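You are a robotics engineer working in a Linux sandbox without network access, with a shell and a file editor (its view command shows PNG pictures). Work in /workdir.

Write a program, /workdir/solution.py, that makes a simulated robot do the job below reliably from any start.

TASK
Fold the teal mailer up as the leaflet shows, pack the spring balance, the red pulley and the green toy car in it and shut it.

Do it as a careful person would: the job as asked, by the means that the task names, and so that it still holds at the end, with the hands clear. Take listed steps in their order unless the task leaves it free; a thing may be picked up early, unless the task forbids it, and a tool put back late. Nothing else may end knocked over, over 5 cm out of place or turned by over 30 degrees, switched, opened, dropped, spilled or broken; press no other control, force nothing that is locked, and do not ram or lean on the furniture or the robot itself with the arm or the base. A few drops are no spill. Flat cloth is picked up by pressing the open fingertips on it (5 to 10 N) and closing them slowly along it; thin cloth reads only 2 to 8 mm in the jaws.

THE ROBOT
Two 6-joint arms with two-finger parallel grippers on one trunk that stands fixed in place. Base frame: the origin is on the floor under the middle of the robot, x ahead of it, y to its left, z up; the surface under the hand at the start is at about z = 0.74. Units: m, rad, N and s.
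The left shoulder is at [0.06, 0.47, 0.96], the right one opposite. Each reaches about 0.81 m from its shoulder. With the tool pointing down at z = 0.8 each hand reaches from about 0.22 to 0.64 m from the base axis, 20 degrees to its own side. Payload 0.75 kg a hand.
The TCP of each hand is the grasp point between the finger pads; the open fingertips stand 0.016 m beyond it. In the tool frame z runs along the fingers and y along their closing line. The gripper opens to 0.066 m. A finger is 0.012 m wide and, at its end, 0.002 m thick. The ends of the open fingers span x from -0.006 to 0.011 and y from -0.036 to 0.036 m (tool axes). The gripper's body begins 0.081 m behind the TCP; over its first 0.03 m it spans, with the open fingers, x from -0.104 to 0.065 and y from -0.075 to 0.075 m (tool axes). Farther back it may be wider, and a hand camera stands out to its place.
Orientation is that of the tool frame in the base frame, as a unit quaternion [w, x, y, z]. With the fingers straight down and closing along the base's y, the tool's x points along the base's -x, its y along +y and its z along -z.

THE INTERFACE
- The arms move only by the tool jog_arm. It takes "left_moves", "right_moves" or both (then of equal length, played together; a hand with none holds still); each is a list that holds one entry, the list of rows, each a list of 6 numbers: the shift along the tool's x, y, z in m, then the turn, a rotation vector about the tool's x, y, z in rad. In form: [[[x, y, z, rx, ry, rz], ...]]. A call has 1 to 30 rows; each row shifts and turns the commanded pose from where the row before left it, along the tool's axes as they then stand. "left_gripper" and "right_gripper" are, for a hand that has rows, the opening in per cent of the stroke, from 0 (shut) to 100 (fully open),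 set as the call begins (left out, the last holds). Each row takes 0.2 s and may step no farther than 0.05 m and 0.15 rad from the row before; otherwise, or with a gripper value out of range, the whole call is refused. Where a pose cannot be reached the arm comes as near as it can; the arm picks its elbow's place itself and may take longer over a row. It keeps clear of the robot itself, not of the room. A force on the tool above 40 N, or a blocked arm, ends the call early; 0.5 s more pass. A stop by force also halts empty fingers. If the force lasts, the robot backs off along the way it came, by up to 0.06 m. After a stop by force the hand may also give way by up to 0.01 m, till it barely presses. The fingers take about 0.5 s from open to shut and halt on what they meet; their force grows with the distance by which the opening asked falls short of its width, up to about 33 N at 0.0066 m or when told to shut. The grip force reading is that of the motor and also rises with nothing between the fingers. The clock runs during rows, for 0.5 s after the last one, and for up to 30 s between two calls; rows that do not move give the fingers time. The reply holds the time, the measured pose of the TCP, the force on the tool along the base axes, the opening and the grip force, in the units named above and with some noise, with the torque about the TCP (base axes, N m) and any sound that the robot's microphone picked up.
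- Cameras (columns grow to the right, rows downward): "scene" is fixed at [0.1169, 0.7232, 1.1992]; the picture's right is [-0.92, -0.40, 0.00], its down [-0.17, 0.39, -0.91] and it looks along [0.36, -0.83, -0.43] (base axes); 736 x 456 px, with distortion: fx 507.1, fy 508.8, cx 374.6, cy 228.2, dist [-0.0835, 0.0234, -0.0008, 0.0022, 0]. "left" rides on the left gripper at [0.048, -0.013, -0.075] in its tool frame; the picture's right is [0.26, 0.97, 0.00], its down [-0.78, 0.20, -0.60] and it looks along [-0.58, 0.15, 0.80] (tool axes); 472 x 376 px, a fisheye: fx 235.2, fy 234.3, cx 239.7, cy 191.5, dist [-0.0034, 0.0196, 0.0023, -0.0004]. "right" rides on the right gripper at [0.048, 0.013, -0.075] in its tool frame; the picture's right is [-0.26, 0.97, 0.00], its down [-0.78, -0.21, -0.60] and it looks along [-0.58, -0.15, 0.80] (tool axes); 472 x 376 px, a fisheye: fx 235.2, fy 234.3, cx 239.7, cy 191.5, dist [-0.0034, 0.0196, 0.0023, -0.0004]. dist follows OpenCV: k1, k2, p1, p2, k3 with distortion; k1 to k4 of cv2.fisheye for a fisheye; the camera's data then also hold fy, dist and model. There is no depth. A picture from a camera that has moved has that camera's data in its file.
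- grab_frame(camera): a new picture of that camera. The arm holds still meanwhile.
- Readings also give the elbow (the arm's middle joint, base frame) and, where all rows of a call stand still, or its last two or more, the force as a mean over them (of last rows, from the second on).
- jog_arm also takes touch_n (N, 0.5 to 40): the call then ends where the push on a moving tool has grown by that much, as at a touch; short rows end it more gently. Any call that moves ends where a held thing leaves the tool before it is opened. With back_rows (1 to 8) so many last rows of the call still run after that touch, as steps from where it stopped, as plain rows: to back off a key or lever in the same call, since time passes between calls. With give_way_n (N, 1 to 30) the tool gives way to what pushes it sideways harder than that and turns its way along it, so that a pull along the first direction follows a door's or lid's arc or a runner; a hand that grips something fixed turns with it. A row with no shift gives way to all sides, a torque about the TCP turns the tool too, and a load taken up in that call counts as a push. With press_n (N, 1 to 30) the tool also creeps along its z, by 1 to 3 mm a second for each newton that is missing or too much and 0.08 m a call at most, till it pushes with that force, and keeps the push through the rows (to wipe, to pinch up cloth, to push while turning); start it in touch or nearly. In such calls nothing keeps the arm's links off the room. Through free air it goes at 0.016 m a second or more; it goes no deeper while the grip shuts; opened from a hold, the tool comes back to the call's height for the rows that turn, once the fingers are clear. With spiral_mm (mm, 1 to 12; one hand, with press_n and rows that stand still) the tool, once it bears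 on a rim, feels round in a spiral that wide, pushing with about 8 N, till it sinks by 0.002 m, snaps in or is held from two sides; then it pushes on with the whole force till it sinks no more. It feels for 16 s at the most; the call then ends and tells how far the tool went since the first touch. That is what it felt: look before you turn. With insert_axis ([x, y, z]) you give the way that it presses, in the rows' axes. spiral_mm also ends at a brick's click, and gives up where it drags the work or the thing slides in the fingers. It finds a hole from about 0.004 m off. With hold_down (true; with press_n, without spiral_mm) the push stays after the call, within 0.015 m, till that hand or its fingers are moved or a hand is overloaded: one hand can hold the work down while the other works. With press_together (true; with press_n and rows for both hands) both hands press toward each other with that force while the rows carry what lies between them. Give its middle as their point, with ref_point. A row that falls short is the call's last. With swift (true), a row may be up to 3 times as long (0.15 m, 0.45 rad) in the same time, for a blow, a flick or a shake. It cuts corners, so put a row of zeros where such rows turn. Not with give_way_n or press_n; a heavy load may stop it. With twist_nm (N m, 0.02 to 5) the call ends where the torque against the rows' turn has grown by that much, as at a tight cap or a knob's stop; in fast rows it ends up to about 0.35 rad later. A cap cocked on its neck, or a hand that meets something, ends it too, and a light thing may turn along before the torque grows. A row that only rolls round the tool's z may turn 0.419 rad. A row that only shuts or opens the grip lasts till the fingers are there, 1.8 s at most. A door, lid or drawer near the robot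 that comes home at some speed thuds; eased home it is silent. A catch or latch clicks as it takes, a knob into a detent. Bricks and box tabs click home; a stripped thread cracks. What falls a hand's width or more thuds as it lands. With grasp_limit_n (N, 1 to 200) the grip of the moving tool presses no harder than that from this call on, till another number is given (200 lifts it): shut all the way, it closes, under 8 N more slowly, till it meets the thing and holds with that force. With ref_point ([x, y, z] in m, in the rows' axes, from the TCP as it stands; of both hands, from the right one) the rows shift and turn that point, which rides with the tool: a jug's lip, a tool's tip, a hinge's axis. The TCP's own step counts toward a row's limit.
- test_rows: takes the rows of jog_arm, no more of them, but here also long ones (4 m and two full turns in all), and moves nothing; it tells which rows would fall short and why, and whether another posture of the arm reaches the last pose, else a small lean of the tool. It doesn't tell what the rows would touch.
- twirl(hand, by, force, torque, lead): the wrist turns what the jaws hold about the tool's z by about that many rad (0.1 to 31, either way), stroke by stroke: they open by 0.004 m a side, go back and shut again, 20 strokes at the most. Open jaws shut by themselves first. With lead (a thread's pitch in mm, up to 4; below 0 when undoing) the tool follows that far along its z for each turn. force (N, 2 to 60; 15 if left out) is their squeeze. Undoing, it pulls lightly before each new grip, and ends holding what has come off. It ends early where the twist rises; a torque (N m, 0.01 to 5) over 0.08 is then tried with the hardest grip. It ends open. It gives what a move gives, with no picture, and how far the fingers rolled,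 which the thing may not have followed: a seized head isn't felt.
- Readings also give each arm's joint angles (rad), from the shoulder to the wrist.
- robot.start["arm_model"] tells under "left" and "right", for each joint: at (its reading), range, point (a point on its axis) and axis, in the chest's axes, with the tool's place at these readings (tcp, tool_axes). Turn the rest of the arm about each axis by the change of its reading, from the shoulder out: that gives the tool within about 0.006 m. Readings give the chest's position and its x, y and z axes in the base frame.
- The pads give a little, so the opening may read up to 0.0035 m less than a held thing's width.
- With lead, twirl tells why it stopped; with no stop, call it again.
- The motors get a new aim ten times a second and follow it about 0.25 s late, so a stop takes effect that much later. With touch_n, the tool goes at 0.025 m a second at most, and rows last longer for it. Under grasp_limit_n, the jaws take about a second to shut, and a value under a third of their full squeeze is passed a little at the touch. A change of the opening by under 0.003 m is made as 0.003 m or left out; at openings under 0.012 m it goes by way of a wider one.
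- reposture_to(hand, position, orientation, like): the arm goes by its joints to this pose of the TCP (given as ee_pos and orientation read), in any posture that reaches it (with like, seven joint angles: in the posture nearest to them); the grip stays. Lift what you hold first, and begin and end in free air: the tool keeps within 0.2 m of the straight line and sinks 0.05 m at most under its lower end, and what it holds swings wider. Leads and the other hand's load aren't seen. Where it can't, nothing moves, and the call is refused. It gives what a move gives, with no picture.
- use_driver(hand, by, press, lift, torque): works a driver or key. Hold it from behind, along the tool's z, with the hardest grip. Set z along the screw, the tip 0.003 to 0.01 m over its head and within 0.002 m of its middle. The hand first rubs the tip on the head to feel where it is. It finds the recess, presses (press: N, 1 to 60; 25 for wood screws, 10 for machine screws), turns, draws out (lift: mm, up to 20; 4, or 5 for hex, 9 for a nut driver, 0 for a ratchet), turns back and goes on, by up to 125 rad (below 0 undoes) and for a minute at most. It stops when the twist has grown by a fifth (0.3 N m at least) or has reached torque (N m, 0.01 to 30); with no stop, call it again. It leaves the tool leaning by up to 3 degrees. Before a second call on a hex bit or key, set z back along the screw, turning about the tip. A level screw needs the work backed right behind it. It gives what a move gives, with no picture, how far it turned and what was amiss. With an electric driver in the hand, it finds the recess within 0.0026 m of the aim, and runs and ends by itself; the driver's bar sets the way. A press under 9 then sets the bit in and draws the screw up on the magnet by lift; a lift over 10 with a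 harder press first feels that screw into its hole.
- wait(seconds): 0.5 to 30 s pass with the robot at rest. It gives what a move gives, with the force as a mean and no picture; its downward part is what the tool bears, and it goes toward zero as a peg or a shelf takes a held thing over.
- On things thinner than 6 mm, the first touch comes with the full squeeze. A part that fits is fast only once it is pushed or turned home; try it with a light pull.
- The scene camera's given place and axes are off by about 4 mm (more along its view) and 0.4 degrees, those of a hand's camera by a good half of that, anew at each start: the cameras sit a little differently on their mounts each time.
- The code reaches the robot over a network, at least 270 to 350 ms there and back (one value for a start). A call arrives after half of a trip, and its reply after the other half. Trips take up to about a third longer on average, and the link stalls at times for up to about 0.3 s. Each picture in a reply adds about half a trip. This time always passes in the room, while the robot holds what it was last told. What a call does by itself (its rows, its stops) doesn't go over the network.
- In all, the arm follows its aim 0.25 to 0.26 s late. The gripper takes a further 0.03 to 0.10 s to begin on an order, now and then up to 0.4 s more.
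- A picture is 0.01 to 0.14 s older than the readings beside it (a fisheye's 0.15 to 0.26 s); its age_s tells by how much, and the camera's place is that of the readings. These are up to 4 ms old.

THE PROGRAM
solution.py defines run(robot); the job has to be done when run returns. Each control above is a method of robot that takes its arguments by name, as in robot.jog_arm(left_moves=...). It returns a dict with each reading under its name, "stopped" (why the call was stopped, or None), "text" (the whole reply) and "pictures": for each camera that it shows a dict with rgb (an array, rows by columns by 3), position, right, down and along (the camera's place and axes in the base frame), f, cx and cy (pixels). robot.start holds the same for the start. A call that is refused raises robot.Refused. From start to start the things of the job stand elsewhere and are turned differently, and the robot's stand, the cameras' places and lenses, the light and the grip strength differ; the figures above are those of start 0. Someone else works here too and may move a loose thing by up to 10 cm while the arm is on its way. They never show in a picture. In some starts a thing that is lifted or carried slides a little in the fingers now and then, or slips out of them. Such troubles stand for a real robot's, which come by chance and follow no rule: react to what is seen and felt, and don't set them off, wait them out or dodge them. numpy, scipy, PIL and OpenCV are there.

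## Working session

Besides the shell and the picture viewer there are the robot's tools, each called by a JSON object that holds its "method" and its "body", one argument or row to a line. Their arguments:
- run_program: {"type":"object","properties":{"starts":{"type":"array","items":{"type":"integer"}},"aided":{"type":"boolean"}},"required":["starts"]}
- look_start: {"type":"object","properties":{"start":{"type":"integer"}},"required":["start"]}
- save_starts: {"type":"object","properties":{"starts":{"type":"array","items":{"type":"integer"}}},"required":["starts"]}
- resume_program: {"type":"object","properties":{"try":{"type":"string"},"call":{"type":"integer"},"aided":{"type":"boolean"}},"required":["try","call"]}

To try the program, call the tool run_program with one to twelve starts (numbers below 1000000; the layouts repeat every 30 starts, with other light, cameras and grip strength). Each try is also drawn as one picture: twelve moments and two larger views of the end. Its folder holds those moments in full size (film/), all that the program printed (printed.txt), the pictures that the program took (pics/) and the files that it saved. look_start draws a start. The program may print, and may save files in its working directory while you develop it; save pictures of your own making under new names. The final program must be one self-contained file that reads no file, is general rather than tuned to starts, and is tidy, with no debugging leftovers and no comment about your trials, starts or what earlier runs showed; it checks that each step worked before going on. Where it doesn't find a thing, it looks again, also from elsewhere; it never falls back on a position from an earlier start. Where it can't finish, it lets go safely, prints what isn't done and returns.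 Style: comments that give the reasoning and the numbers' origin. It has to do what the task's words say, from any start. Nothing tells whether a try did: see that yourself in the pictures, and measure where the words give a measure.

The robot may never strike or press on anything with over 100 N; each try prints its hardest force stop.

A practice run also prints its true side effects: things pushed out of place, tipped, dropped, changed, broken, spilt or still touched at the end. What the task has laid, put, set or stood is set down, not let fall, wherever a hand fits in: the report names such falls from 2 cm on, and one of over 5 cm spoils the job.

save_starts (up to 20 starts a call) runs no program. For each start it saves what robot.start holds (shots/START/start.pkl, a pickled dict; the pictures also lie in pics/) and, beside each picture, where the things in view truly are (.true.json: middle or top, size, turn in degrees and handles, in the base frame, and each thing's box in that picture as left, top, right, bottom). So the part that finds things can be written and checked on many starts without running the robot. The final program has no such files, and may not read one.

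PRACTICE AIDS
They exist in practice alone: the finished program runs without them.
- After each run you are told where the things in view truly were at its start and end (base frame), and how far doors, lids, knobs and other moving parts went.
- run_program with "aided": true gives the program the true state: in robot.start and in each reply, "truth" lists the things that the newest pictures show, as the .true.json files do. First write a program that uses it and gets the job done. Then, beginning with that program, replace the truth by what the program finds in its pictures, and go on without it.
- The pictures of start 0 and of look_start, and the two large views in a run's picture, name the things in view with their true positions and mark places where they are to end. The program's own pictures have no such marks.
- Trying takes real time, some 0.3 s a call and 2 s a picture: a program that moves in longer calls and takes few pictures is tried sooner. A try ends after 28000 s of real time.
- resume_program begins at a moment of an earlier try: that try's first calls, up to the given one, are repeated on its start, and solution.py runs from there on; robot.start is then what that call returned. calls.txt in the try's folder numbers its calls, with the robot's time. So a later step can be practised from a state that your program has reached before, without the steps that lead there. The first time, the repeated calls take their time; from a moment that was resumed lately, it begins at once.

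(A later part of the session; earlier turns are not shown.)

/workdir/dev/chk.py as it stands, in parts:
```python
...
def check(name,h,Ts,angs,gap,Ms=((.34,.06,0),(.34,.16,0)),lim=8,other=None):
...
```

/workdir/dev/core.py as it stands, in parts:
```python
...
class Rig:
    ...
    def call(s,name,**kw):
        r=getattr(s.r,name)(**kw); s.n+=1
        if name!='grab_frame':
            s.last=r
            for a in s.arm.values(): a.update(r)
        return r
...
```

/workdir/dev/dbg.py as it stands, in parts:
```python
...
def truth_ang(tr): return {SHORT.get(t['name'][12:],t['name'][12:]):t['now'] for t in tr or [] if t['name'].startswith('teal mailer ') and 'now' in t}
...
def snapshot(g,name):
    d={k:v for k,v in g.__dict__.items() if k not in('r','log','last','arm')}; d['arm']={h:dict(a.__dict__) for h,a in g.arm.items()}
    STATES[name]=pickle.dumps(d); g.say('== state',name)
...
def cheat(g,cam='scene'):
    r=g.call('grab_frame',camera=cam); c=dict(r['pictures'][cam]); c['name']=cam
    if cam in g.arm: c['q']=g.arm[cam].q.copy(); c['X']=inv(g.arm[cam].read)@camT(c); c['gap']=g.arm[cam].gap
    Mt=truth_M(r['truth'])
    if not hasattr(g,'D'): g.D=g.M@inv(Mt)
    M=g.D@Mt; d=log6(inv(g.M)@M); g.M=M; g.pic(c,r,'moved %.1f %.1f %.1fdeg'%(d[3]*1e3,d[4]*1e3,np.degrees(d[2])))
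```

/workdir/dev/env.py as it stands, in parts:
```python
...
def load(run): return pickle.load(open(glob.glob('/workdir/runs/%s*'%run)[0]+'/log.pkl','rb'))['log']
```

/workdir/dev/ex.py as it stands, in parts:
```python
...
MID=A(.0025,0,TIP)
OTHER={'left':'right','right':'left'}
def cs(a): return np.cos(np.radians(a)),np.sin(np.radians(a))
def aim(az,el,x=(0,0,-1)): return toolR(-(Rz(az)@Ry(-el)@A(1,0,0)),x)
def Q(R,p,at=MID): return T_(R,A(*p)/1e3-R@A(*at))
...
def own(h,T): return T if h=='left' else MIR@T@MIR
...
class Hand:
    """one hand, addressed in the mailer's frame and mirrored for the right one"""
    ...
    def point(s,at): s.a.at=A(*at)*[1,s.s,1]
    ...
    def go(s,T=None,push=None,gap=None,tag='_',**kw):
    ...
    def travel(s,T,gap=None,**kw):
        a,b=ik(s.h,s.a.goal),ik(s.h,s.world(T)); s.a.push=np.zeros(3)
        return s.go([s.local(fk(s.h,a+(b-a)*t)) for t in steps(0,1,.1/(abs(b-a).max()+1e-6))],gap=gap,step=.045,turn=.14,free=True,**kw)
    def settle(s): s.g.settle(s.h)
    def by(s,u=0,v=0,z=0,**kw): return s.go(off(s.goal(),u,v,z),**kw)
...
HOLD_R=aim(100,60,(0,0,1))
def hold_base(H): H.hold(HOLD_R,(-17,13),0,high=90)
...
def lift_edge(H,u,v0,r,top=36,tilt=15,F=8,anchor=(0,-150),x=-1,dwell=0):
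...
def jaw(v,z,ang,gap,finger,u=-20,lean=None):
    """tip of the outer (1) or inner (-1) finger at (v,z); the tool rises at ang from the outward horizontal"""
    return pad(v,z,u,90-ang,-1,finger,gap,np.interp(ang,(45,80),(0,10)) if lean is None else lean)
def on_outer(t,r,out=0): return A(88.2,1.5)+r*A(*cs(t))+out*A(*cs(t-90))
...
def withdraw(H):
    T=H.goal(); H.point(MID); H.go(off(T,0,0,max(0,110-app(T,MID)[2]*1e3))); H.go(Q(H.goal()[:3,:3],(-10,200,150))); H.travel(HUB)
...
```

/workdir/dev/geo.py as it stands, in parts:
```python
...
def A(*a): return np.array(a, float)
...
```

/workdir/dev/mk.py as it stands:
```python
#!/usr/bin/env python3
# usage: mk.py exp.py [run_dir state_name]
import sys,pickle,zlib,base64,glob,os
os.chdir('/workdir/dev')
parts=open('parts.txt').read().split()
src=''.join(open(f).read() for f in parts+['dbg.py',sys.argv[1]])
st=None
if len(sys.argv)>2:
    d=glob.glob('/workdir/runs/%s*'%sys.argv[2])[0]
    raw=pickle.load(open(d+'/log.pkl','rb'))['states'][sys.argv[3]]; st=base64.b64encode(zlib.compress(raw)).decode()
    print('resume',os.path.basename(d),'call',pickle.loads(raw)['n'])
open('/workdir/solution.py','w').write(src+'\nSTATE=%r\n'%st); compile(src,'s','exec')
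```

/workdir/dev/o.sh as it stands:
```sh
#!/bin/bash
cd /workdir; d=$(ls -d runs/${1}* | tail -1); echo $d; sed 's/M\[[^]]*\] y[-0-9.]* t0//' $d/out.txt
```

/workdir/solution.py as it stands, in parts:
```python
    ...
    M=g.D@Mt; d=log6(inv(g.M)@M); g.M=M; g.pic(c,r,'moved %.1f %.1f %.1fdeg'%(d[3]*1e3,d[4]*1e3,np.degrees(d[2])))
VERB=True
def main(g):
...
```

```bash
cd /workdir; dev/o.sh | cut -c1-200 | sed -n '21,200p' | sed 's/bear/b/g;s/fear/f/g'
```

```text
229 off r at[ -21.9 -136.1  122.6] e[-1.9  2.5  1.6] F[ 1  1 -2] g39.8  back:80 bL:87 bR:88 fL:83 fR:90 front:84 innerR:19 outerR:28 topR:33
234 ell r at[ -22.3 -165.1   74.8] e[-2.3 -1.7  0.3] F[-2 -4  1] g59.8  back:80 bL:87 bR:88 fL:83 fR:90 front:84 innerR:20 outerR:37 topR:34
235 ell r at[ -20.3 -131.7   82.9] e[-0.3 -1.   0.5] F[-2 -4  0] g59.8  back:80 bL:87 bR:88 fL:83 fR:90 front:84 innerR:21 outerR:57 topR:38
236 ell r at[ -20.2 -102.1   79. ] e[-0.2 -1.5  0.8] F[-2 -6  1] g59.8  back:80 bL:87 bR:88 fL:83 fR:90 front:84 innerR:26 outerR:71 topR:46
237 ell r at[-20.6 -77.2  65.5] e[-0.6  0.7  2.1] F[-1 -5  2] g59.8  back:80 bL:87 bR:88 fL:83 fR:90 front:84 innerR:30 outerR:86 topR:54
238 ell r at[-20.7 -74.3  48.6] e[-0.7  0.5  1.8] F[-1 -4  3] g60.2  back:80 bL:87 bR:89 fL:83 fR:90 front:84 innerR:36 outerR:88 topR:72
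239 roll r at[-21.1 -70.5  42.1] e[-1.1  1.8  4. ] F[-1 -5  4] g50.2  back:81 bL:87 bR:98 fL:83 fR:90 front:84 innerR:48 outerR:90 topR:72
240 roll r at[-21.  -69.   34.9] e[-1.   3.2  4. ] F[-2 -5  3] g39.4  back:81 bL:87 bR:89 fL:83 fR:90 front:84 innerR:56 outerR:88 topR:79
241 roll r at[-20.3 -71.9  28.2] e[-0.3  3.5  3.2] F[-1 -4  4] g29.1  back:82 bL:87 bR:90 fL:83 fR:90 front:84 innerR:73 outerR:89 topR:79
242    ! stopped in row 3 (right hand): the held thing left the tool; the commanded pose is now the measured one
242 roll r at[-21.1 -76.7  24.4] e[0. 0. 0.] F[ 1 -1  1] g19.4  back:82 bL:87 bR:89 fL:83 fR:90 front:84 innerR:88 outerR:89 topR:79
242 holder l at[-14.8  15.1   2.8] e[0. 0. 0.] F[-1  2  5] g0.0  back:82 bL:87 bR:89 fL:83 fR:90 front:84 innerR:88 outerR:89 topR:79
243 repress l at[-14.5  14.8   2.2] e[ 0.8  4.  -0.8] F[-4  5 12] g0.0  back:82 bL:87 bR:89 fL:83 fR:90 front:84 innerR:87 outerR:89 topR:79
244 roll again r at[-21.5 -76.7  23.5] e[-1.5  3.   2.4] F[1 0 2] g19.5  back:82 bL:87 bR:89 fL:83 fR:90 front:84 innerR:88 outerR:89 topR:79
245 home r at[-21.4 -81.5  23. ] e[-1.4  3.4  3.6] F[-2 -5  2] g8.3  back:82 bL:87 bR:90 fL:83 fR:90 front:84 innerR:110 outerR:90 topR:70
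249 drag r at[-21.1 -81.5  28.2] e[-1.1  3.   0.2] F[ 2  5 14] g9.1  back:82 bL:87 bR:90 fL:83 fR:90 front:84 innerR:107 outerR:90 topR:73
250 drag r at[-22.5 -81.6  19.3] e[-2.5  2.9 -0.7] F[ 2  2 14] g9.3  back:82 bL:87 bR:90 fL:83 fR:90 front:84 innerR:106 outerR:90 topR:74
253 away r at[-23.3 -81.8  97.1] e[-3.3  2.7  2.1] F[ 1  1 -3] g35.8  back:82 bL:87 bR:90 fL:83 fR:90 front:84 innerR:105 outerR:90 topR:74
262 pic scene moved 1.2 1.1 0.0deg  bL:87 bR:90 fL:83 fR:90 innerR:105 outerR:90 topR:74
262 == state sideR
268 hold r at[-17.3 -12.5   3.8] e[-0.3  0.5  0.8] F[ 2  9 16] g0.0  back:82 bL:87 bR:90 fL:83 fR:90 front:84 innerR:105 outerR:90 topR:74
273 touch l at[-21.6 216.   -0.3] e[-1.6 -2.   0.1] F[-1  1  4] g65.9  back:82 bR:90 fL:83 fR:90 front:84 innerR:105 outerR:90 topR:74
274 side l at[-21.5 211.6  -0.1] e[-1.5  1.6  0.3] F[-4 12  7] g65.9  back:82 bR:90 fL:83 fR:90 front:84 innerR:105 outerR:90 topR:74
275 up l at[-20.1 210.1  10.3] e[-0.1 -1.5  3.7] F[ 2  7 -4] g65.9  back:82 bR:90 fL:83 fR:90 front:84 innerR:105 outerL:3 outerR:90 topL:2 topR:74
276 arc l at[-20.2 191.1  47.4] e[-0.2 -4.8  6. ] F[-1  4 -2] g65.9  back:82 bR:90 fL:83 fR:90 front:84 innerL:34 innerR:105 outerR:90 topL:15 topR:74
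278 dwelt l at[-19.1 191.6  45.3] e[ 0.9 -4.3  3.9] F[-4  7  8] g65.9  back:82 bR:90 fL:83 fR:90 front:84 innerL:41 innerR:105 outerR:90 topL:6 topR:74
280 off l at[-20.8 223.5  36. ] e[-0.8 -0.3  0.9] F[1 0 2] g65.9  back:82 bR:90 fL:83 fR:90 front:84 innerL:19 innerR:105 outerR:90 topR:74
285 down l at[-22.4 203.3  27.5] e[-2.4 -1.4 -0.5] F[-3  0  1] g60.0  back:82 bR:90 fL:83 fR:90 front:84 innerL:19 innerR:105 outerR:90 topR:74
286 scoop l at[-18.9 180.7  29.7] e[ 1.1 -3.1  1.7] F[-3  1  1] g60.0  back:82 bR:90 fL:83 fR:90 front:84 innerL:19 innerR:105 outerR:90 topR:74
287 scoop l at[-14.9 133.4  38.5] e[5.1 0.6 4.5] F[-1  3 -3] g60.5  back:82 bL:87 fL:83 fR:90 front:84 innerL:24 innerR:105 outerL:12 outerR:90 topL:4 topR:74
288 scoop l at[-16.1 110.7  67.4] e[3.9 1.3 4.5] F[-1  1 -5] g60.3  back:82 bL:87 fL:83 fR:90 front:84 innerL:21 innerR:105 outerL:44 outerR:90 topL:3 topR:74
289 scoop l at[-16.2  86.1  80.6] e[3.8 0.6 6. ] F[ 0  2 -4] g60.2  back:82 bL:87 fL:85 fR:90 front:84 innerL:21 innerR:105 outerL:67 outerR:90 topL:2 topR:74
290 scoop l at[-16.2  60.   82.1] e[ 3.8 -1.1  6.5] F[-5  4  6] g59.8  back:82 bL:89 fL:89 fR:90 front:84 innerL:21 innerR:105 outerL:89 outerR:90 topR:74
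292 dwelt l at[-16.2  58.6  82.1] e[ 3.8 -2.5  6.5] F[ 3 -1 11] g59.0  back:82 bL:90 fL:90 fR:90 front:84 innerL:21 innerR:105 outerL:90 outerR:90 topR:74
295 astride l at[-19.7 132.2  35.7] e[ 0.3 -0.3  0.2] F[ 1 -1  3] g24.0  back:82 bL:87 fL:83 fR:90 front:84 innerL:20 innerR:105 outerL:45 outerR:90 topR:74
296 bend l at[-15.9 136.7  38. ] e[4.1 0.  2.5] F[-3  2  1] g21.1  back:82 bL:87 fL:83 fR:90 front:84 innerL:20 innerR:105 outerL:41 outerR:90 topR:74
297 bend l at[-14.6 138.8  34.3] e[ 5.4 -2.6  4.3] F[-5  3  4] g17.4  back:82 bL:87 fL:83 fR:90 front:84 innerL:40 innerR:105 outerL:32 outerR:90 topL:12 topR:74
298 bend l at[-14.8 142.2  24.9] e[5.2 0.9 4.2] F[-5  5  5] g9.3  back:82 bL:87 fL:83 fR:90 front:84 innerL:50 innerR:105 outerL:20 outerR:90 topL:34 topR:74
300 dwelt l at[-16.6 142.8  22.9] e[3.4 1.5 2.2] F[3 0 3] g9.4  back:82 bL:87 fL:83 fR:90 front:84 innerL:51 innerR:105 outerL:18 outerR:90 topL:36 topR:74
301 relax l at[-16.1 144.3  52.5] e[3.9 0.6 6.5] F[ 3 -3 -2] g40.5  back:82 bR:90 fL:83 fR:90 front:84 innerL:28 innerR:105 outerL:31 outerR:90 topL:18 topR:74
302 off l at[-16.8 134.9 127. ] e[ 3.2 -3.8  6. ] F[ 1  1 -3] g40.5  back:82 bR:90 fL:83 fR:90 front:84 innerL:28 innerR:105 outerR:90 topL:18 topR:74
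307 ell l at[-18.8 163.8  75.4] e[1.2 0.5 0.9] F[-3  2  2] g60.5  back:82 bR:90 fL:83 fR:90 front:84 innerL:27 innerR:105 outerL:29 outerR:90 topL:18 topR:74
308 ell l at[-17.4 130.6  84.2] e[ 2.6 -0.   1.8] F[-3  2  0] g60.5  back:82 bR:90 fL:83 fR:90 front:84 innerL:27 innerR:105 outerL:29 outerR:90 topL:18 topR:74
309 ell l at[-17.7 102.   80.9] e[2.3 1.3 2.6] F[-2  3  2] g60.5  back:82 bR:90 fL:83 fR:90 front:84 innerL:30 innerR:105 outerL:44 outerR:90 topL:20 topR:74
310 ell l at[-13.6  84.4  70. ] e[6.4 6.6 6.5] F[-12  14  21] g61.4  back:82 bL:87 fL:84 fR:90 front:84 innerL:28 innerR:105 outerL:62 outerR:90 topL:21 topR:74
311    ! stopped in row 3 (left hand): the force on the tool passed its limit at 41 N (the readings are from after the stop); the commanded pose is now the measured one
 cheat(g); snapshot(g,'sideL')
                  ~~~~~~~~~^^^
  File "solution.py", line 448, in side_wall
    def side_wall(H): raise_side(H); crease_top(H); roll_side(H)
                                                    ~~~~~~~~~^^^
  File "solution.py", line 438, in roll_side
    for a in((40,50,65),(55,62,68),(70,72,70),(83,85,72),(85,105,74)): H.go(P(*a,60),step=.006,tag='ell')
                                                                       ~~~~^^^^^^^^^^^^^^^^^^^^^^^^^^^^^^
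  File "solution.py", line 348, in go
    ok=s.g.move(**{s.h:Ts},tag=tag,**kw)
  File "solution.py", line 261, in move
    ok=s.send(C,**kw); s.note(tag,G)
  File "solution.py", line 246, in send
    if cut and STRICT and 'left the tool' not in(r['stopped'] or ''): raise RuntimeError('cut')
                                                                      ^^^^^^^^^^^^^^^^^^^^^^^^^
RuntimeError: cut
```

```bash
cd /workdir
for r in 033 034 035; do dev/o.sh $r | cut -c1-170 | sed 's/bear/b/g;s/fear/f/g' | tail -16; done; python3 - <<'E'
import re
s=open('/workdir/runs/035_start23/solution.py').read(); print(s[s.index('VERB=True'):s.index('STATE=',s.index('VERB=True'))])
E
```

```text
runs/033_start23
202 pic scene moved 0.0 0.0 0.0deg  back:82 bL:89 fL:89 front:83 innerL:108 outerL:89 topL:69
202 ['arm_model', 'chest axes', 'chest position', 'clock', 'pictures', 'stopped', 'taken', 'text', 'truth']
205 pic left tabs  back:82 bL:89 fL:89 front:83 innerL:108 outerL:89 topL:69
209 low l at[-20.6  83.1  11.6] e[-0.6  0.1 -0.4] F[ 3 -2 -4] g8.3  back:82 bL:89 fL:89 front:83 innerL:109 outerL:90 topL:70
210 down8 l at[-20.7  82.9  11.3] e[-0.7 -0.1 -0.7] F[ 5 -5 10] g8.3  back:82 bL:89 fL:89 front:83 innerL:109 outerL:89 topL:70
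211 down16 l at[-20.7  83.   11. ] e[-0.7  0.  -1. ] F[ 2 -4 14] g8.3  back:82 bL:89 fL:89 front:83 innerL:109 outerL:89 topL:70
212 down24 l at[-20.9  82.9  10.8] e[-0.9 -0.1 -1.2] F[ 7 -6 21] g8.3  back:82 bL:89 fL:89 front:83 innerL:109 outerL:89 topL:71
214 tilt96 l at[-21.1  83.7  11.5] e[-1.1 -0.3 -0.5] F[-5  5  1] g9.0  back:82 bL:90 fL:90 front:83 innerL:106 outerL:90 topL:73
215 tilt84 l at[-20.6  83.   11.3] e[-0.6 -1.  -0.7] F[ 4 -5  0] g9.0  back:82 bL:89 fL:89 front:83 innerL:110 outerL:89 topL:70
216 tilt90 l at[-21.9  83.6  11.3] e[-1.9 -0.4 -0.7] F[-3  2  1] g8.3  back:82 bL:89 fL:89 front:83 innerL:107 outerL:89 topL:72
217 open l at[-20.9  84.2  11.8] e[-0.9  0.2 -0.2] F[-2  3  1] g30.2  back:82 bL:89 fL:89 front:83 innerL:109 outerL:89 topL:69
220 pic left tabs  back:82 bL:89 fL:89 front:83 innerL:109 outerL:89 topL:69
220 == state low
180 roll l at[-20.2  73.7  26. ] e[-0.2 -1.7  1. ] F[-3  4  2] g28.6  back:83 bL:89 fL:89 front:83 innerL:65 outerL:88 topL:86
181 roll l at[-19.7  76.6  22.4] e[ 0.3 -2.2  0.8] F[-2  3  4] g21.6  back:83 bL:90 fL:89 front:83 innerL:73 outerL:89 topL:89
182 roll l at[-19.7  77.1  22.1] e[ 0.3 -3.6  1.5] F[ 3 -5  7] g20.3  back:83 bL:89 fL:89 front:83 innerL:74 outerL:88 topL:89
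183 roll l at[-19.9  77.6  22.1] e[ 0.1 -5.1  2.3] F[ 2 -4  7] g18.9  back:83 bL:89 fL:89 front:83 innerL:80 outerL:88 topL:85
184   TEXT left_mean force: [-2.94, 4.41, 6.75]
184   TEXT right_mean force: [-0.34, -0.33, 21.61]
184 home l at[-20.   82.4  22.6] e[ 0.  -2.5  3.2] F[-4  3  5] g8.3  back:83 bL:89 fL:89 front:83 innerL:108 outerL:90 topL:71
Traceback (most recent call last):
  File "solution.py", line 471, in run
    try: main(g)
         ~~~~^^^
  File "solution.py", line 499, in main
    H.go(P(90,180,90,10),gap=0,rows=3,still=2,tag='home'); g.say(g.last['taken'])
                                                                 ~~~~~~^^^^^^^^^
KeyError: 'taken'

runs/035_start23
206 light l at[-18.8  82.8  40.8] e[ 1.2 -0.2  0.8] F[ 1 -1  0] g8.6  back:83 bL:90 fL:90 front:83 innerL:112 outerL:90 topL:68
207    ! heard: click, click
207 drag l at[-19.4  83.2  35.6] e[ 0.6 -1.3  1.6] F[ 3 -3 17] g9.1  back:84 bL:90 fL:90 front:85 innerL:101 outerL:90 topL:80
208 drag l at[-19.6  83.   30.8] e[ 0.4 -1.5  2.8] F[ 3 -3 18] g9.0  back:86 bL:90 fL:90 front:87 innerL:101 outerL:90 topL:80
209 drag l at[-19.8  82.8  24.7] e[ 0.2 -1.7  2.7] F[ 2 -3 17] g9.0  back:86 bL:90 fL:90 front:87 innerL:101 outerL:90 topL:80
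210 drag l at[-20.2  82.9  18.2] e[-0.2 -1.6  2.2] F[ 2 -3 18] g9.1  back:86 bL:90 fL:90 front:87 innerL:101 outerL:90 topL:80
212 open l at[-19.   83.2  18.3] e[ 1.  -1.3  2.3] F[-2  1  3] g39.7  back:86 bL:90 fL:90 front:88 innerL:100 outerL:90 topL:79
214 pull1 l at[-18.6  99.   53.1] e[ 1.4 -1.   1.1] F[ 4 -6 -4] g40.3  back:88 bL:90 fL:90 front:88 innerL:100 outerL:90 topL:79
215 pull2 l at[-18.9  99.3  53.1] e[ 1.1 -0.7  1.1] F[ 5 -8 -4] g40.6  back:88 bL:90 fL:90 front:88 innerL:100 outerL:90 topL:79
216 pull4 l at[-19.   99.5  52.9] e[ 1.  -0.5  0.9] F[ 3 -7  4] g41.0  back:88 bL:90 fL:90 front:88 innerL:100 outerL:90 topL:79
217 pull7 l at[-18.8 100.5  52.6] e[1.2 0.5 0.6] F[-1 -9  5] g41.8  back:88 bL:90 fL:90 front:88 innerL:100 outerL:90 topL:79
218 pull10 l at[-18.8 101.   52.5] e[1.2 1.  0.5] F[  0 -14   6] g42.2  back:88 bL:90 fL:90 front:88 innerL:100 outerL:90 topL:79
219 pull14 l at[-18.6 103.5  52.2] e[1.4 3.5 0.2] F[  0 -14   7] g42.6  back:88 bL:90 fL:90 front:88 innerL:100 outerL:90 topL:80
220 let l at[-15.8  90.3  49.7] e[ 4.2 10.3 -2.3] F[-4  8  0] g39.7  back:88 bL:90 fL:90 front:88 innerL:100 outerL:90 topL:79
VERB=True
def main(g):
    L,R=Hand(g,'left'),Hand(g,'right'); H=L
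    H.go(jaw(83,80,90,24,0),gap=24); H.go(jaw(83,40,90,24,0),free=True); H.settle()
    H.go(gap=0,still=5,grasp_limit_n=8,tag='light')
    for z in(34,28,22,16): H.go(jaw(84.5,z,90,24,0),push=(0,0,-14),rows=3,still=1,tag='drag')
    H.go(push=(0,0,0),rows=2); H.go(gap=40,still=2,grasp_limit_n=200,tag='open'); H.go(jaw(78,52,90,40,-1))
    for F in(1,2,4,7,10,14): H.go(jaw(80,52,90,40,-1),push=(0,F,0),rows=2,still=2,tag='pull%d'%F)
    H.go(jaw(60,52,90,40,-1),push=(0,0,0),rows=3,still=1,tag='let')
```

View /workdir/runs/038_start23/film.png

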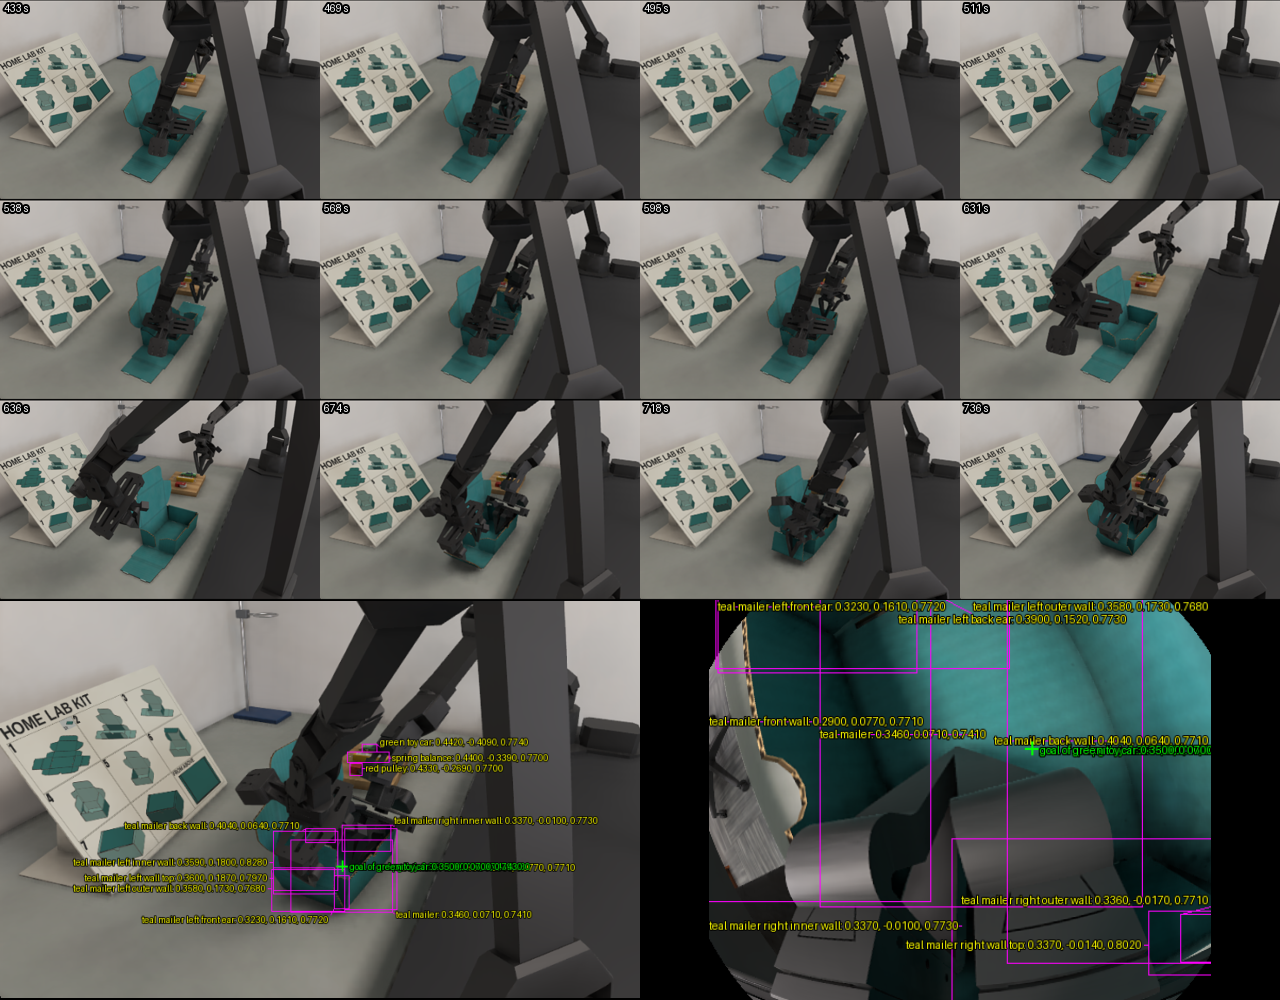

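```bash
cd /workdir/dev; cat > b.py <<'E'
exec(open('/workdir/dev/env.py').read())
exec(open('/workdir/dev/dbg.py').read())
for run,n,lo in(('031','L',176),('032','L',190),('033','L',205),('034','L',180),('035','L',200),('038','R',240)):
    print(run)
    for e in load(run):
        if e['n']<lo or e['n']>lo+16 or not e.get('truth') or e['tag'][:1]=='_' and e['tag']!='_light': continue
        a=truth_ang(e['truth'])
        if 'inner'+n not in a or 'top'+n not in a or 'outer'+n not in a: continue
        o,t,i=a['outer'+n],a['top'+n],a['inner'+n]
        p=A(88.2,1.5)+59.1*A(*cs(o))+6.8*A(*cs(o+t))+60*A(*cs(o+t+i))
        print('  %d %-8s o%.1f t%.1f i%.1f tab v%.2f z%.2f front %.1f back %.1f'%(e['n'],e['tag'][:8],o,t,i,*p,a.get('front',0),a.get('back',0)))
E
python3 b.py
```

```text
031
  176 ell      o89.7 t73.5 i27.8 tab v23.10 z51.12 front 82.6 back 81.4
  178 roll     o89.3 t81.3 i34.7 tab v27.97 z36.06 front 82.6 back 82.2
  179 roll     o87.8 t85.5 i46.8 tab v37.82 z22.70 front 82.7 back 82.4
  180 roll     o89.1 t85.6 i64.7 tab v51.81 z9.58 front 82.9 back 82.8
  181 roll     o89.0 t86.6 i78.3 tab v65.81 z3.47 front 83.2 back 83.1
  182 home     o89.9 t69.9 i110.1 tab v81.82 z2.95 front 83.2 back 83.0
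  183 moved 0. o89.9 t69.9 i110.1 tab v81.82 z2.95 front 83.2 back 83.0
  184 home     o89.9 t69.9 i110.1 tab v81.82 z2.95 front 83.2 back 83.0
  186 away     o89.8 t69.5 i108.9 tab v80.16 z3.03 front 83.2 back 83.0
  187 moved 0. o89.8 t69.5 i108.9 tab v80.16 z3.03 front 83.2 back 83.0
  188 away     o89.8 t69.5 i108.9 tab v80.16 z3.03 front 83.2 back 83.0
032
  193 near     o89.8 t69.5 i108.8 tab v80.06 z3.04 front 83.2 back 83.0
  194 press5   o89.8 t69.5 i108.8 tab v80.06 z3.04 front 83.2 back 83.0
  195 press10  o89.8 t69.6 i108.7 tab v80.05 z3.03 front 83.2 back 82.9
  196 press15  o89.8 t69.6 i108.6 tab v79.95 z3.03 front 83.2 back 82.9
  197 press20  o89.8 t69.7 i108.5 tab v79.94 z3.02 front 83.2 back 82.9
  198 press25  o89.7 t69.8 i108.5 tab v80.05 z3.02 front 83.2 back 82.9
  199 up       o89.8 t69.6 i108.6 tab v79.95 z3.03 front 83.2 back 82.9
  200 moved 0. o89.8 t69.6 i108.6 tab v79.95 z3.03 front 83.2 back 82.9
  201 away     o89.8 t69.6 i108.6 tab v79.95 z3.03 front 83.2 back 82.9
033
  205 tabs     o89.8 t69.5 i108.6 tab v79.85 z3.04 front 83.2 back 82.2
  209 low      o90.0 t70.2 i109.8 tab v81.80 z2.90 front 83.2 back 82.2
  210 down8    o89.9 t70.3 i109.8 tab v81.91 z2.90 front 83.2 back 82.2
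  211 down16   o89.9 t70.4 i109.7 tab v81.90 z2.89 front 83.2 back 82.2
  212 down24   o89.9 t71.1 i109.1 tab v81.98 z2.81 front 83.2 back 82.2
  214 tilt96   o90.4 t73.4 i106.8 tab v81.89 z2.50 front 83.2 back 82.3
  215 tilt84   o89.9 t70.0 i110.1 tab v81.92 z2.94 front 83.2 back 82.3
  216 tilt90   o89.9 t72.4 i107.8 tab v81.93 z2.67 front 83.2 back 82.3
  217 open     o89.8 t69.5 i109.0 tab v80.27 z3.03 front 83.2 back 82.3
  220 tabs     o89.8 t69.5 i109.0 tab v80.27 z3.03 front 83.2 back 82.1
034
  180 roll     o88.5 t86.4 i65.6 tab v53.43 z8.96 front 83.2 back 83.1
  181 roll     o89.1 t89.7 i73.5 tab v64.09 z3.58 front 83.8 back 83.7
  182 roll     o88.9 t89.1 i74.8 tab v64.80 z3.51 front 83.8 back 83.7
  183 roll     o88.9 t85.4 i80.2 tab v66.53 z3.45 front 83.8 back 83.7
  184 home     o90.0 t71.3 i108.8 tab v81.86 z2.78 front 83.7 back 83.5
035
  206 light    o90.4 t68.5 i111.5 tab v81.86 z3.05 front 83.2 back 82.9
  207 drag     o89.7 t79.6 i100.7 tab v81.83 z1.86 front 85.0 back 84.5
  208 drag     o89.7 t79.6 i100.7 tab v81.83 z1.86 front 87.0 back 86.1
  209 drag     o89.7 t79.6 i100.7 tab v81.83 z1.86 front 87.4 back 86.3
  210 drag     o89.7 t79.6 i100.7 tab v81.83 z1.86 front 87.4 back 86.3
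  212 open     o89.6 t78.9 i100.3 tab v80.69 z1.97 front 87.5 back 86.3
  214 pull1    o89.6 t78.9 i100.3 tab v80.69 z1.97 front 87.7 back 87.5
  215 pull2    o89.6 t78.8 i100.3 tab v80.59 z1.98 front 87.7 back 87.5
  216 pull4    o89.6 t78.9 i100.3 tab v80.69 z1.97 front 87.7 back 87.6
038
  240 roll     o87.8 t79.2 i55.5 tab v39.61 z21.55 front 84.4 back 81.3
  241 roll     o88.6 t79.1 i72.6 tab v53.27 z9.91 front 84.4 back 81.6
  242 roll     o88.9 t78.8 i87.6 tab v67.47 z4.00 front 84.4 back 82.0
  242 holder   o88.9 t78.8 i87.6 tab v67.47 z4.00 front 84.4 back 82.0
  243 repress  o88.9 t78.6 i87.2 tab v66.86 z4.19 front 84.4 back 82.1
  244 roll aga o88.9 t78.6 i87.6 tab v67.27 z4.08 front 84.4 back 82.1
  245 home     o90.0 t70.1 i110.0 tab v81.91 z2.91 front 84.4 back 82.2
  248 _light   o90.4 t68.2 i111.8 tab v81.88 z3.08 front 84.4 back 82.1
  249 drag     o89.8 t73.1 i107.1 tab v81.91 z2.60 front 84.4 back 82.3
  250 drag     o89.8 t74.3 i105.9 tab v81.87 z2.46 front 84.4 back 82.4
  253 away     o89.7 t73.7 i105.4 tab v80.74 z2.56 front 84.3 back 82.4
```

```bash
cd /workdir/dev; cat >> ex.py <<'E'
def ridge(z,u=-8,v=82.5): return Q(aim(180,76,(0,1,0)),(u,v,z))
def press_ridge(H,Fs=(8,12,16,20,25,30)):
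    H.point(MID); H.travel(ridge(100),0); H.go(ridge(72),free=True); H.settle(); H.go(ridge(63),step=.004,tag='near')
    for F in Fs: H.go(push=(0,0,-F),rows=2,still=1,tag='press%d'%F)
    H.go(push=(0,0,0),rows=2); H.by(z=50,tag='up')
def on_flap(t,top,inner,s,out=1.5): return on_outer(t,59.1)+6.8*A(*cs(t+top))+s*A(*cs(t+top+inner))+out*A(*cs(t+top+inner-90))
def raise_side2(H):
    lift_edge(H,-20,151,61,top=38,tilt=15,anchor=(0,0),dwell=3); H.point(MID); J=lambda p,el:jaw(*p,el,66,1)
    H.go(J((228,25),40)); H.go(J((224,5),40),free=True); H.settle(); H.go(tag='down')
    H.go([J((203,5),40),J((172,9),40)],step=.008,tag='under')
    for t,el in((25,42),(50,46),(70,50),(90,52)): H.go(J(on_flap(t,3,15,15),el),step=.008,tag='raise')
    for top,el in((20,52),(40,54),(60,56),(80,58),(95,60)): H.go(J(on_flap(91,top,15,15),el),step=.005,tag='top')
    H.g.call('wait',seconds=5); H.go(tag='dwelt')
    H.go([J(on_flap(t,top,15,15),56) for t,top in((88,60),(65,45),(40,40))],step=.008,tag='back'); H.by(v=25,tag='off')
E
cat > a.py <<'E'
exec(open('/workdir/dev/chk.py').read())
exec(open('/workdir/dev/ex.py').read())
for h,n in(('left','L'),('right','R')):
  Ms=((.345,.06,0),(.345,.18,0))
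  m=lambda Ts:[own(h,T) for T in Ts]
  ho=(own(OTHER[h],Q(HOLD_R,(-17,13,3))),0)
  B=dict(back=83,front=83,bearL=90,fearL=90,bearR=90,fearR=90)
  fl=lambda o,t,i:dict(B,**{'outer'+n:o,'top'+n:t,'inner'+n:i})
  check('ridge',h,m([ridge(64)]),fl(90,74,106),0,Ms,8,ho)
  J=lambda p,el:jaw(*p,el,66,1)
  S=[(25,3,42),(50,3,46),(70,3,50),(90,3,52),(91,20,52),(91,40,54),(91,60,56),(91,80,58),(91,90,60)]
  check('raise',h,m([J(on_flap(t,top,15,15),el) for t,top,el in S]),[fl(t,top,15) for t,top,el in S],66,Ms,8,ho)
E
python3 a.py
cat > e2.py <<'E'
VERB=True
def main(g):
    L,R=Hand(g,'left'),Hand(g,'right')
    press_ridge(R); withdraw(R); cheat(g); snapshot(g,'clickR')
    hold_base(R); raise_side2(L); snapshot(g,'creasedL')
E
python3 mk.py e2.py 038 sideR
```

```text
ridge: tip+/outerL 3@0 tip+/topL 0@0 tip+/innerL 2@0 tip-/outerL 3@0 tip-/topL 0@0 tip-/innerL 1@0
   y0.06 elbow 1.88..1.88 q3 -0.3..-0.3 q4 0.73..0.73 roll -0.4..-0.4
   y0.18 elbow 2.26..2.26 q3 -0.3..-0.3 q4 0.54..0.54 roll -0.6..-0.6
raise: tip+/innerL 0@0 fing+/innerL 1@0 tip-/other 2@7 fing-/other 1@8 tip+/topL 4@8 fing+/topL 4@8 cam/tuck 6@8
   y0.06 elbow 2.03..2.34 q3 0.8..1.5 q4 0.42..0.76 roll -1.0..0.2
   y0.18 elbow 2.33..2.42 q3 1.0..1.2 q4 0.49..0.91 roll -1.1..-0.3
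ridge: tip+/outerR 3@0 tip+/topR 0@0 tip+/innerR 1@0 tip-/outerR 3@0 tip-/topR 0@0 tip-/innerR 2@0
   y0.06 elbow 1.36..1.36 q3 -0.3..-0.3 q4 0.99..0.99 roll -0.3..-0.3
   y0.18 unreachable
raise: tip-/innerR 0@0 fing-/innerR 1@0 tip+/other 2@7 fing+/other 1@8 tip-/topR 4@8 fing-/topR 4@8 cam/tuck 6@8
   y0.06 elbow 1.61..2.09 q3 0.5..1.6 q4 0.48..0.60 roll -0.8..0.7
   y0.18 elbow 0.93..1.70 q3 0.2..1.5 q4 0.47..0.78 roll -0.3..1.0
resume 038_start23 call 262
```

```bash
cd /workdir/dev; sed -i 's/J=lambda p,el:jaw(\*p,el,66,1)/J=lambda p,el:jaw(*p,el,56,1)/; s/H.go(J((228,25),40)); H.go(J((224,5)/H.go(J((228,25),40),gap=56); H.go(J((224,5)/' ex.py; python3 mk.py e2.py 038 sideR
```

```text
resume 038_start23 call 262
```

{"method": "resume_program", "body": {
  "try": "runs/038_start23",
  "call": 262,
  "aided": true
}}

```text
start 23: the program ran to its end; ended at 733 s after 54 calls; force stops 0; side effects: kit box is still touched; kit box left inner is still touched; picture: runs/039_start23/film.png
truly, at the start (base frame, m): teal mailer middle [0.343, 0.072, 0.741], turned -95.0 degrees; spring balance middle [0.44, -0.339, 0.77], turned 4.0 degrees; teal mailer inside top [0.347, 0.071, 0.743], turned -95.0 degrees; red pulley middle [0.433, -0.269, 0.77], turned 4.0 degrees; green toy car middle [0.442, -0.409, 0.774], turned 4.0 degrees; green car rear left wheel middle [0.419, -0.4, 0.768], turned to 0.0 degrees (shut 0.0, open 360.0); goods board middle [0.437, -0.339, 0.754], turned 4.0 degrees; green car front left wheel middle [0.465, -0.397, 0.768], turned to 0.0 degrees (shut 0.0, open 360.0); teal mailer back wall middle [0.426, 0.064, 0.741], turned to -0.0 degrees (shut 90.0, open 0.0); teal mailer right outer wall middle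 [0.332, -0.046, 0.741], turned to -0.0 degrees (shut 90.0, open 0.0); teal mailer right back ear middle [0.415, -0.044, 0.741], turned to 0.0 degrees (shut 90.0, open 0.0); teal mailer front wall middle [0.26, 0.079, 0.741], turned to 0.0 degrees (shut 90.0, open 0.0); teal mailer right wall top middle [0.329, -0.079, 0.741], turned to 0.0 degrees (shut 90.0, open 0.0); teal mailer right front ear middle [0.251, -0.029, 0.741], turned to -0.0 degrees (shut 90.0, open 0.0); teal mailer right inner wall middle [0.326, -0.111, 0.741], turned to 0.0 degrees (shut 90.0, open 0.0); teal mailer lid middle [0.508, 0.056, 0.741], turned to -0.0 degrees (shut 90.0, open 0.0)
truly, at the end (base frame, m): teal mailer middle [0.343, 0.071, 0.741], turned -96.0 degrees; spring balance middle [0.44, -0.339, 0.77], turned 4.0 degrees; teal mailer inside top [0.347, 0.071, 0.743], turned -96.0 degrees; red pulley middle [0.433, -0.269, 0.77], turned 4.0 degrees; green toy car middle [0.442, -0.409, 0.774], turned 4.0 degrees; teal mailer left inner wall middle [0.357, 0.199, 0.816], turned to 11.1 degrees (shut 90.0, open 0.0); teal mailer front wall middle [0.288, 0.077, 0.771], turned to 88.0 degrees (shut 90.0, open 0.0); teal mailer left wall top middle [0.357, 0.203, 0.785], turned to 45.6 degrees (shut 90.0, open 0.0); teal mailer right inner wall middle [0.335, -0.01, 0.771], turned to 85.7 degrees (shut 90.0, open 0.0); teal mailer right front ear middle [0.303, -0.01, 0.77], turned to 89.5 degrees (shut 90.0, open 0.0); teal mailer right outer wall middle [0.334, -0.017, 0.771], turned to 89.5 degrees (shut 90.0, open 0.0); teal mailer back wall middle [0.398, 0.065, 0.771], turned to 88.0 degrees (shut 90.0, open 0.0); teal mailer right wall top middle [0.334, -0.013, 0.8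], turned to 93.6 degrees (shut 90.0, open 0.0); teal mailer right back ear middle [0.365, -0.017, 0.77], turned to 89.5 degrees (shut 90.0, open 0.0); teal mailer left outer wall middle [0.355, 0.181, 0.761], turned to 42.0 degrees (shut 90.0, open 0.0); teal mailer left front ear middle [0.321, 0.162, 0.77], turned to 83.3 degrees (shut 90.0, open 0.0)
truly, parts that move: green car rear left wheel turns from 0 (shut) to 360 (open) degrees: 0 at the start, 0 to 0 on the way, 0 at the end; green car front left wheel turns from 0 (shut) to 360 (open) degrees: 0 at the start, 0 to 0 on the way, 0 at the end; teal mailer back wall turns from 90 (shut) to 0 (open) degrees: -0 at the start, -0 to 88 on the way, 88 at the end; teal mailer right outer wall turns from 90 (shut) to 0 (open) degrees: -0 at the start, -0 to 90.4 on the way, 89.5 at the end; teal mailer right back ear turns from 90 (shut) to 0 (open) degrees: 0 at the start, 0 to 98.2 on the way, 89.5 at the end; teal mailer front wall turns from 90 (shut) to 0 (open) degrees: 0 at the start, 0 to 88 on the way, 88 at the end; teal mailer right wall top turns from 90 (shut) to 0 (open) degrees: 0 at the start, 0 to 94.9 on the way, 93.6 at the end; teal mailer right front ear turns from 90 (shut) to 0 (open) degrees: -0 at the start, -0 to 90 on the way, 89.5 at the end
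```

```bash
cd /workdir; cat > dev/o.sh <<'E'
#!/bin/bash
cd /workdir; d=$(ls -d runs/${1}* | tail -1); echo $d; sed 's/M\[[^]]*\] y[-0-9.]* t0//;s/bear/b/g;s/fear/f/g;s/inner/i/g;s/outer/o/g;s/top\([LR]\)/t\1/g;s/  */ /g;s/\[ /[/g' $d/out.txt | cut -c1-220
E
dev/o.sh
```

```text
runs/039_start23
267 near r at[-7.4 -79.4 66. ] e[0.6 3.1 3. ] F[-1 -1 2] g0.0 back:82 bR:90 fR:90 front:84 iR:105 oR:90 tR:74
268 press8 r at[-7.5 -81.6 64.9] e[0.5 0.9 1.9] F[1 2 11] g0.0 M[.344, .074, .744] y-5.0 t2 back:83 bR:89 fR:89 front:84 iR:100 oR:90 tR:79
269 ! heard: click, click
269 press12 r at[-7.4 -82.6 64.9] e[0.6 -0.1 1.9] F[2 -1 17] g0.0 M[.344, .074, .746] y-5.0 t3 back:85 bR:89 fR:89 front:86 iR:98 oR:90 tR:81
270 press16 r at[-7.7 -80.5 63.8] e[0.3 2. 0.8] F[3 -1 17] g0.0 M[.344, .074, .743] y-5.0 t1 back:88 bR:90 fR:90 front:88 iR:92 oR:90 tR:89
271 press20 r at[-7.8 -82.7 63.4] e[0.2 -0.2 0.4] F[3 2 23] g0.0 M[.344, .074, .747] y-5.0 t3 back:88 bR:90 fR:90 front:88 iR:87 oR:90 tR:94
272 press25 r at[-8. -83.3 63.2] e[0. -0.8 0.2] F[4 1 32] g0.0 M[.344, .074, .748] y-5.0 t4 back:88 bR:90 fR:90 front:88 iR:86 oR:90 tR:95
273 press30 r at[-8.2 -82.9 63.2] e[-0.2 -0.4 0.2] F[3 -2 36] g0.0 M[.344, .074, .747] y-5.0 t4 back:88 bR:90 fR:90 front:88 iR:86 oR:90 tR:95
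275 up r at[-10.3 -82.2 114.2] e[-2.3 0.3 1.2] F[0 1 -3] g0.0 back:88 bR:90 fR:90 front:88 iR:86 oR:90 tR:95
279 pic scene moved -0.7 -2.1 -0.8deg bL:87 bR:90 fL:83 fR:90 iR:86 oR:90 tR:95
279 == state clickR
285 hold r at[-16.8 -11.7 3.8] e[0.2 1.3 0.8] F[1 6 17] g0.0 back:88 bL:87 bR:89 fL:83 fR:90 front:88 iR:86 oR:90 tR:94
290 touch l at[-18.7 215.3 1.3] e[1.3 -2.7 1.7] F[0 0 3] g65.9 back:88 bR:90 fL:83 fR:90 front:88 iR:86 oR:90 tR:94
291 side l at[-19.9 212. 0.4] e[0.1 2. 0.8] F[-4 12 5] g65.9 back:88 bR:90 fL:83 fR:90 front:88 iR:86 oR:90 tR:94
292 up l at[-18.8 210.9 8.3] e[1.2 -1.1 1.7] F[3 8 -4] g65.9 back:88 bR:90 fL:83 fR:90 front:88 iR:86 oR:90 tR:94
293 arc l at[-18.9 196.1 42.6] e[1.1 -2.9 4.5] F[-1 6 -1] g65.9 back:88 bR:90 fL:83 fR:90 front:88 iL:26 iR:86 oR:90 tL:16 tR:94
295 dwelt l at[-18.8 197.9 39.9] e[1.2 -1.2 1.7] F[2 6 5] g65.9 back:88 bR:90 fL:83 fR:90 front:88 iL:26 iR:86 oR:90 tL:13 tR:94
297 off l at[-19.5 221.4 30.9] e[0.5 -4.3 -1.1] F[0 0 1] g65.9 back:88 bR:90 fL:83 fR:90 front:88 iL:11 iR:86 oR:90 tL:3 tR:94
302 down l at[-20.1 204.4 27. ] e[-0.1 -1.6 0.6] F[-1 -1 -4] g56.0 back:88 bR:90 fL:83 fR:90 front:88 iL:11 iR:86 oR:90 tL:3 tR:94
303 under l at[-15.9 154.1 34.5] e[4.1 0.1 4.1] F[0 1 -4] g56.2 back:88 bR:90 fL:83 fR:90 front:88 iL:15 iR:86 oL:6 oR:90 tL:7 tR:94
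304 raise l at[-17.3 142.6 61.2] e[2.7 1.5 1.6] F[4 1 -6] g56.3 back:88 bR:90 fL:83 fR:90 front:88 iL:17 iR:86 oL:22 oR:90 tL:9 tR:94
305 raise l at[-16.8 118.7 87.3] e[3.2 1.6 2.3] F[-2 2 -4] g56.2 back:88 fL:84 fR:90 front:88 iL:17 iR:86 oL:46 oR:90 tL:9 tR:94
306 raise l at[-16. 93.4 100.2] e[4. 2.5 3.8] F[1 0 -4] g56.2 back:88 bR:90 fR:90 front:88 iL:17 iR:86 oL:65 oR:90 tL:9 tR:94
307 raise l at[-16.4 64.7 100.5] e[3.6 2.1 1.1] F[-2 2 1] g56.2 back:88 bR:90 fR:90 front:88 iL:16 iR:86 oL:85 oR:90 tL:8 tR:94
308 top l at[-15.7 57.4 99.4] e[4.3 2.3 2.2] F[-2 5 3] g56.2 back:88 bR:90 fR:90 front:88 iL:16 iR:86 oL:90 oR:90 tL:8 tR:94
309 top l at[-15.6 51.1 95.9] e[4.4 2.7 4.1] F[-5 5 6] g55.8 back:88 fL:90 fR:90 front:88 iL:24 iR:86 oL:90 oR:90 tL:18 tR:94
310 top l at[-15.9 44. 89. ] e[4.1 0.2 4.3] F[-5 4 7] g55.7 back:88 bR:90 fL:90 fR:90 front:88 iL:25 iR:86 oL:90 oR:90 tL:43 tR:94
311 top l at[-15.6 40.5 80.6] e[4.4 -1.1 4.1] F[-3 3 5] g55.7 back:88 bR:90 fL:90 fR:90 front:88 iL:24 iR:86 oL:90 oR:90 tL:68 tR:94
312 top l at[-15.8 41.6 75. ] e[4.2 -0. 5.1] F[-2 3 5] g55.5 back:88 bL:89 fL:89 fR:90 front:88 iL:23 iR:86 oL:88 oR:90 tL:85 tR:94
314 dwelt l at[-16.9 42.3 73.6] e[3.1 0.7 3.7] F[1 -1 4] g55.7 back:88 bL:89 fL:89 fR:90 front:88 iL:21 iR:86 oL:87 oR:90 tL:92 tR:94
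315 back l at[-17.8 109.9 79.2] e[2.2 -1.8 2.3] F[1 -1 2] g56.0 back:88 fL:85 fR:90 front:88 iL:13 iR:86 oL:50 oR:90 tL:52 tR:94
316 off l at[-16.7 137.3 81.9] e[3.3 0.7 5. ] F[3 -1 -3] g56.0 back:88 bR:90 fL:83 fR:90 front:88 iL:11 iR:86 oL:42 oR:90 tL:46 tR:94
316 == state creasedL
```

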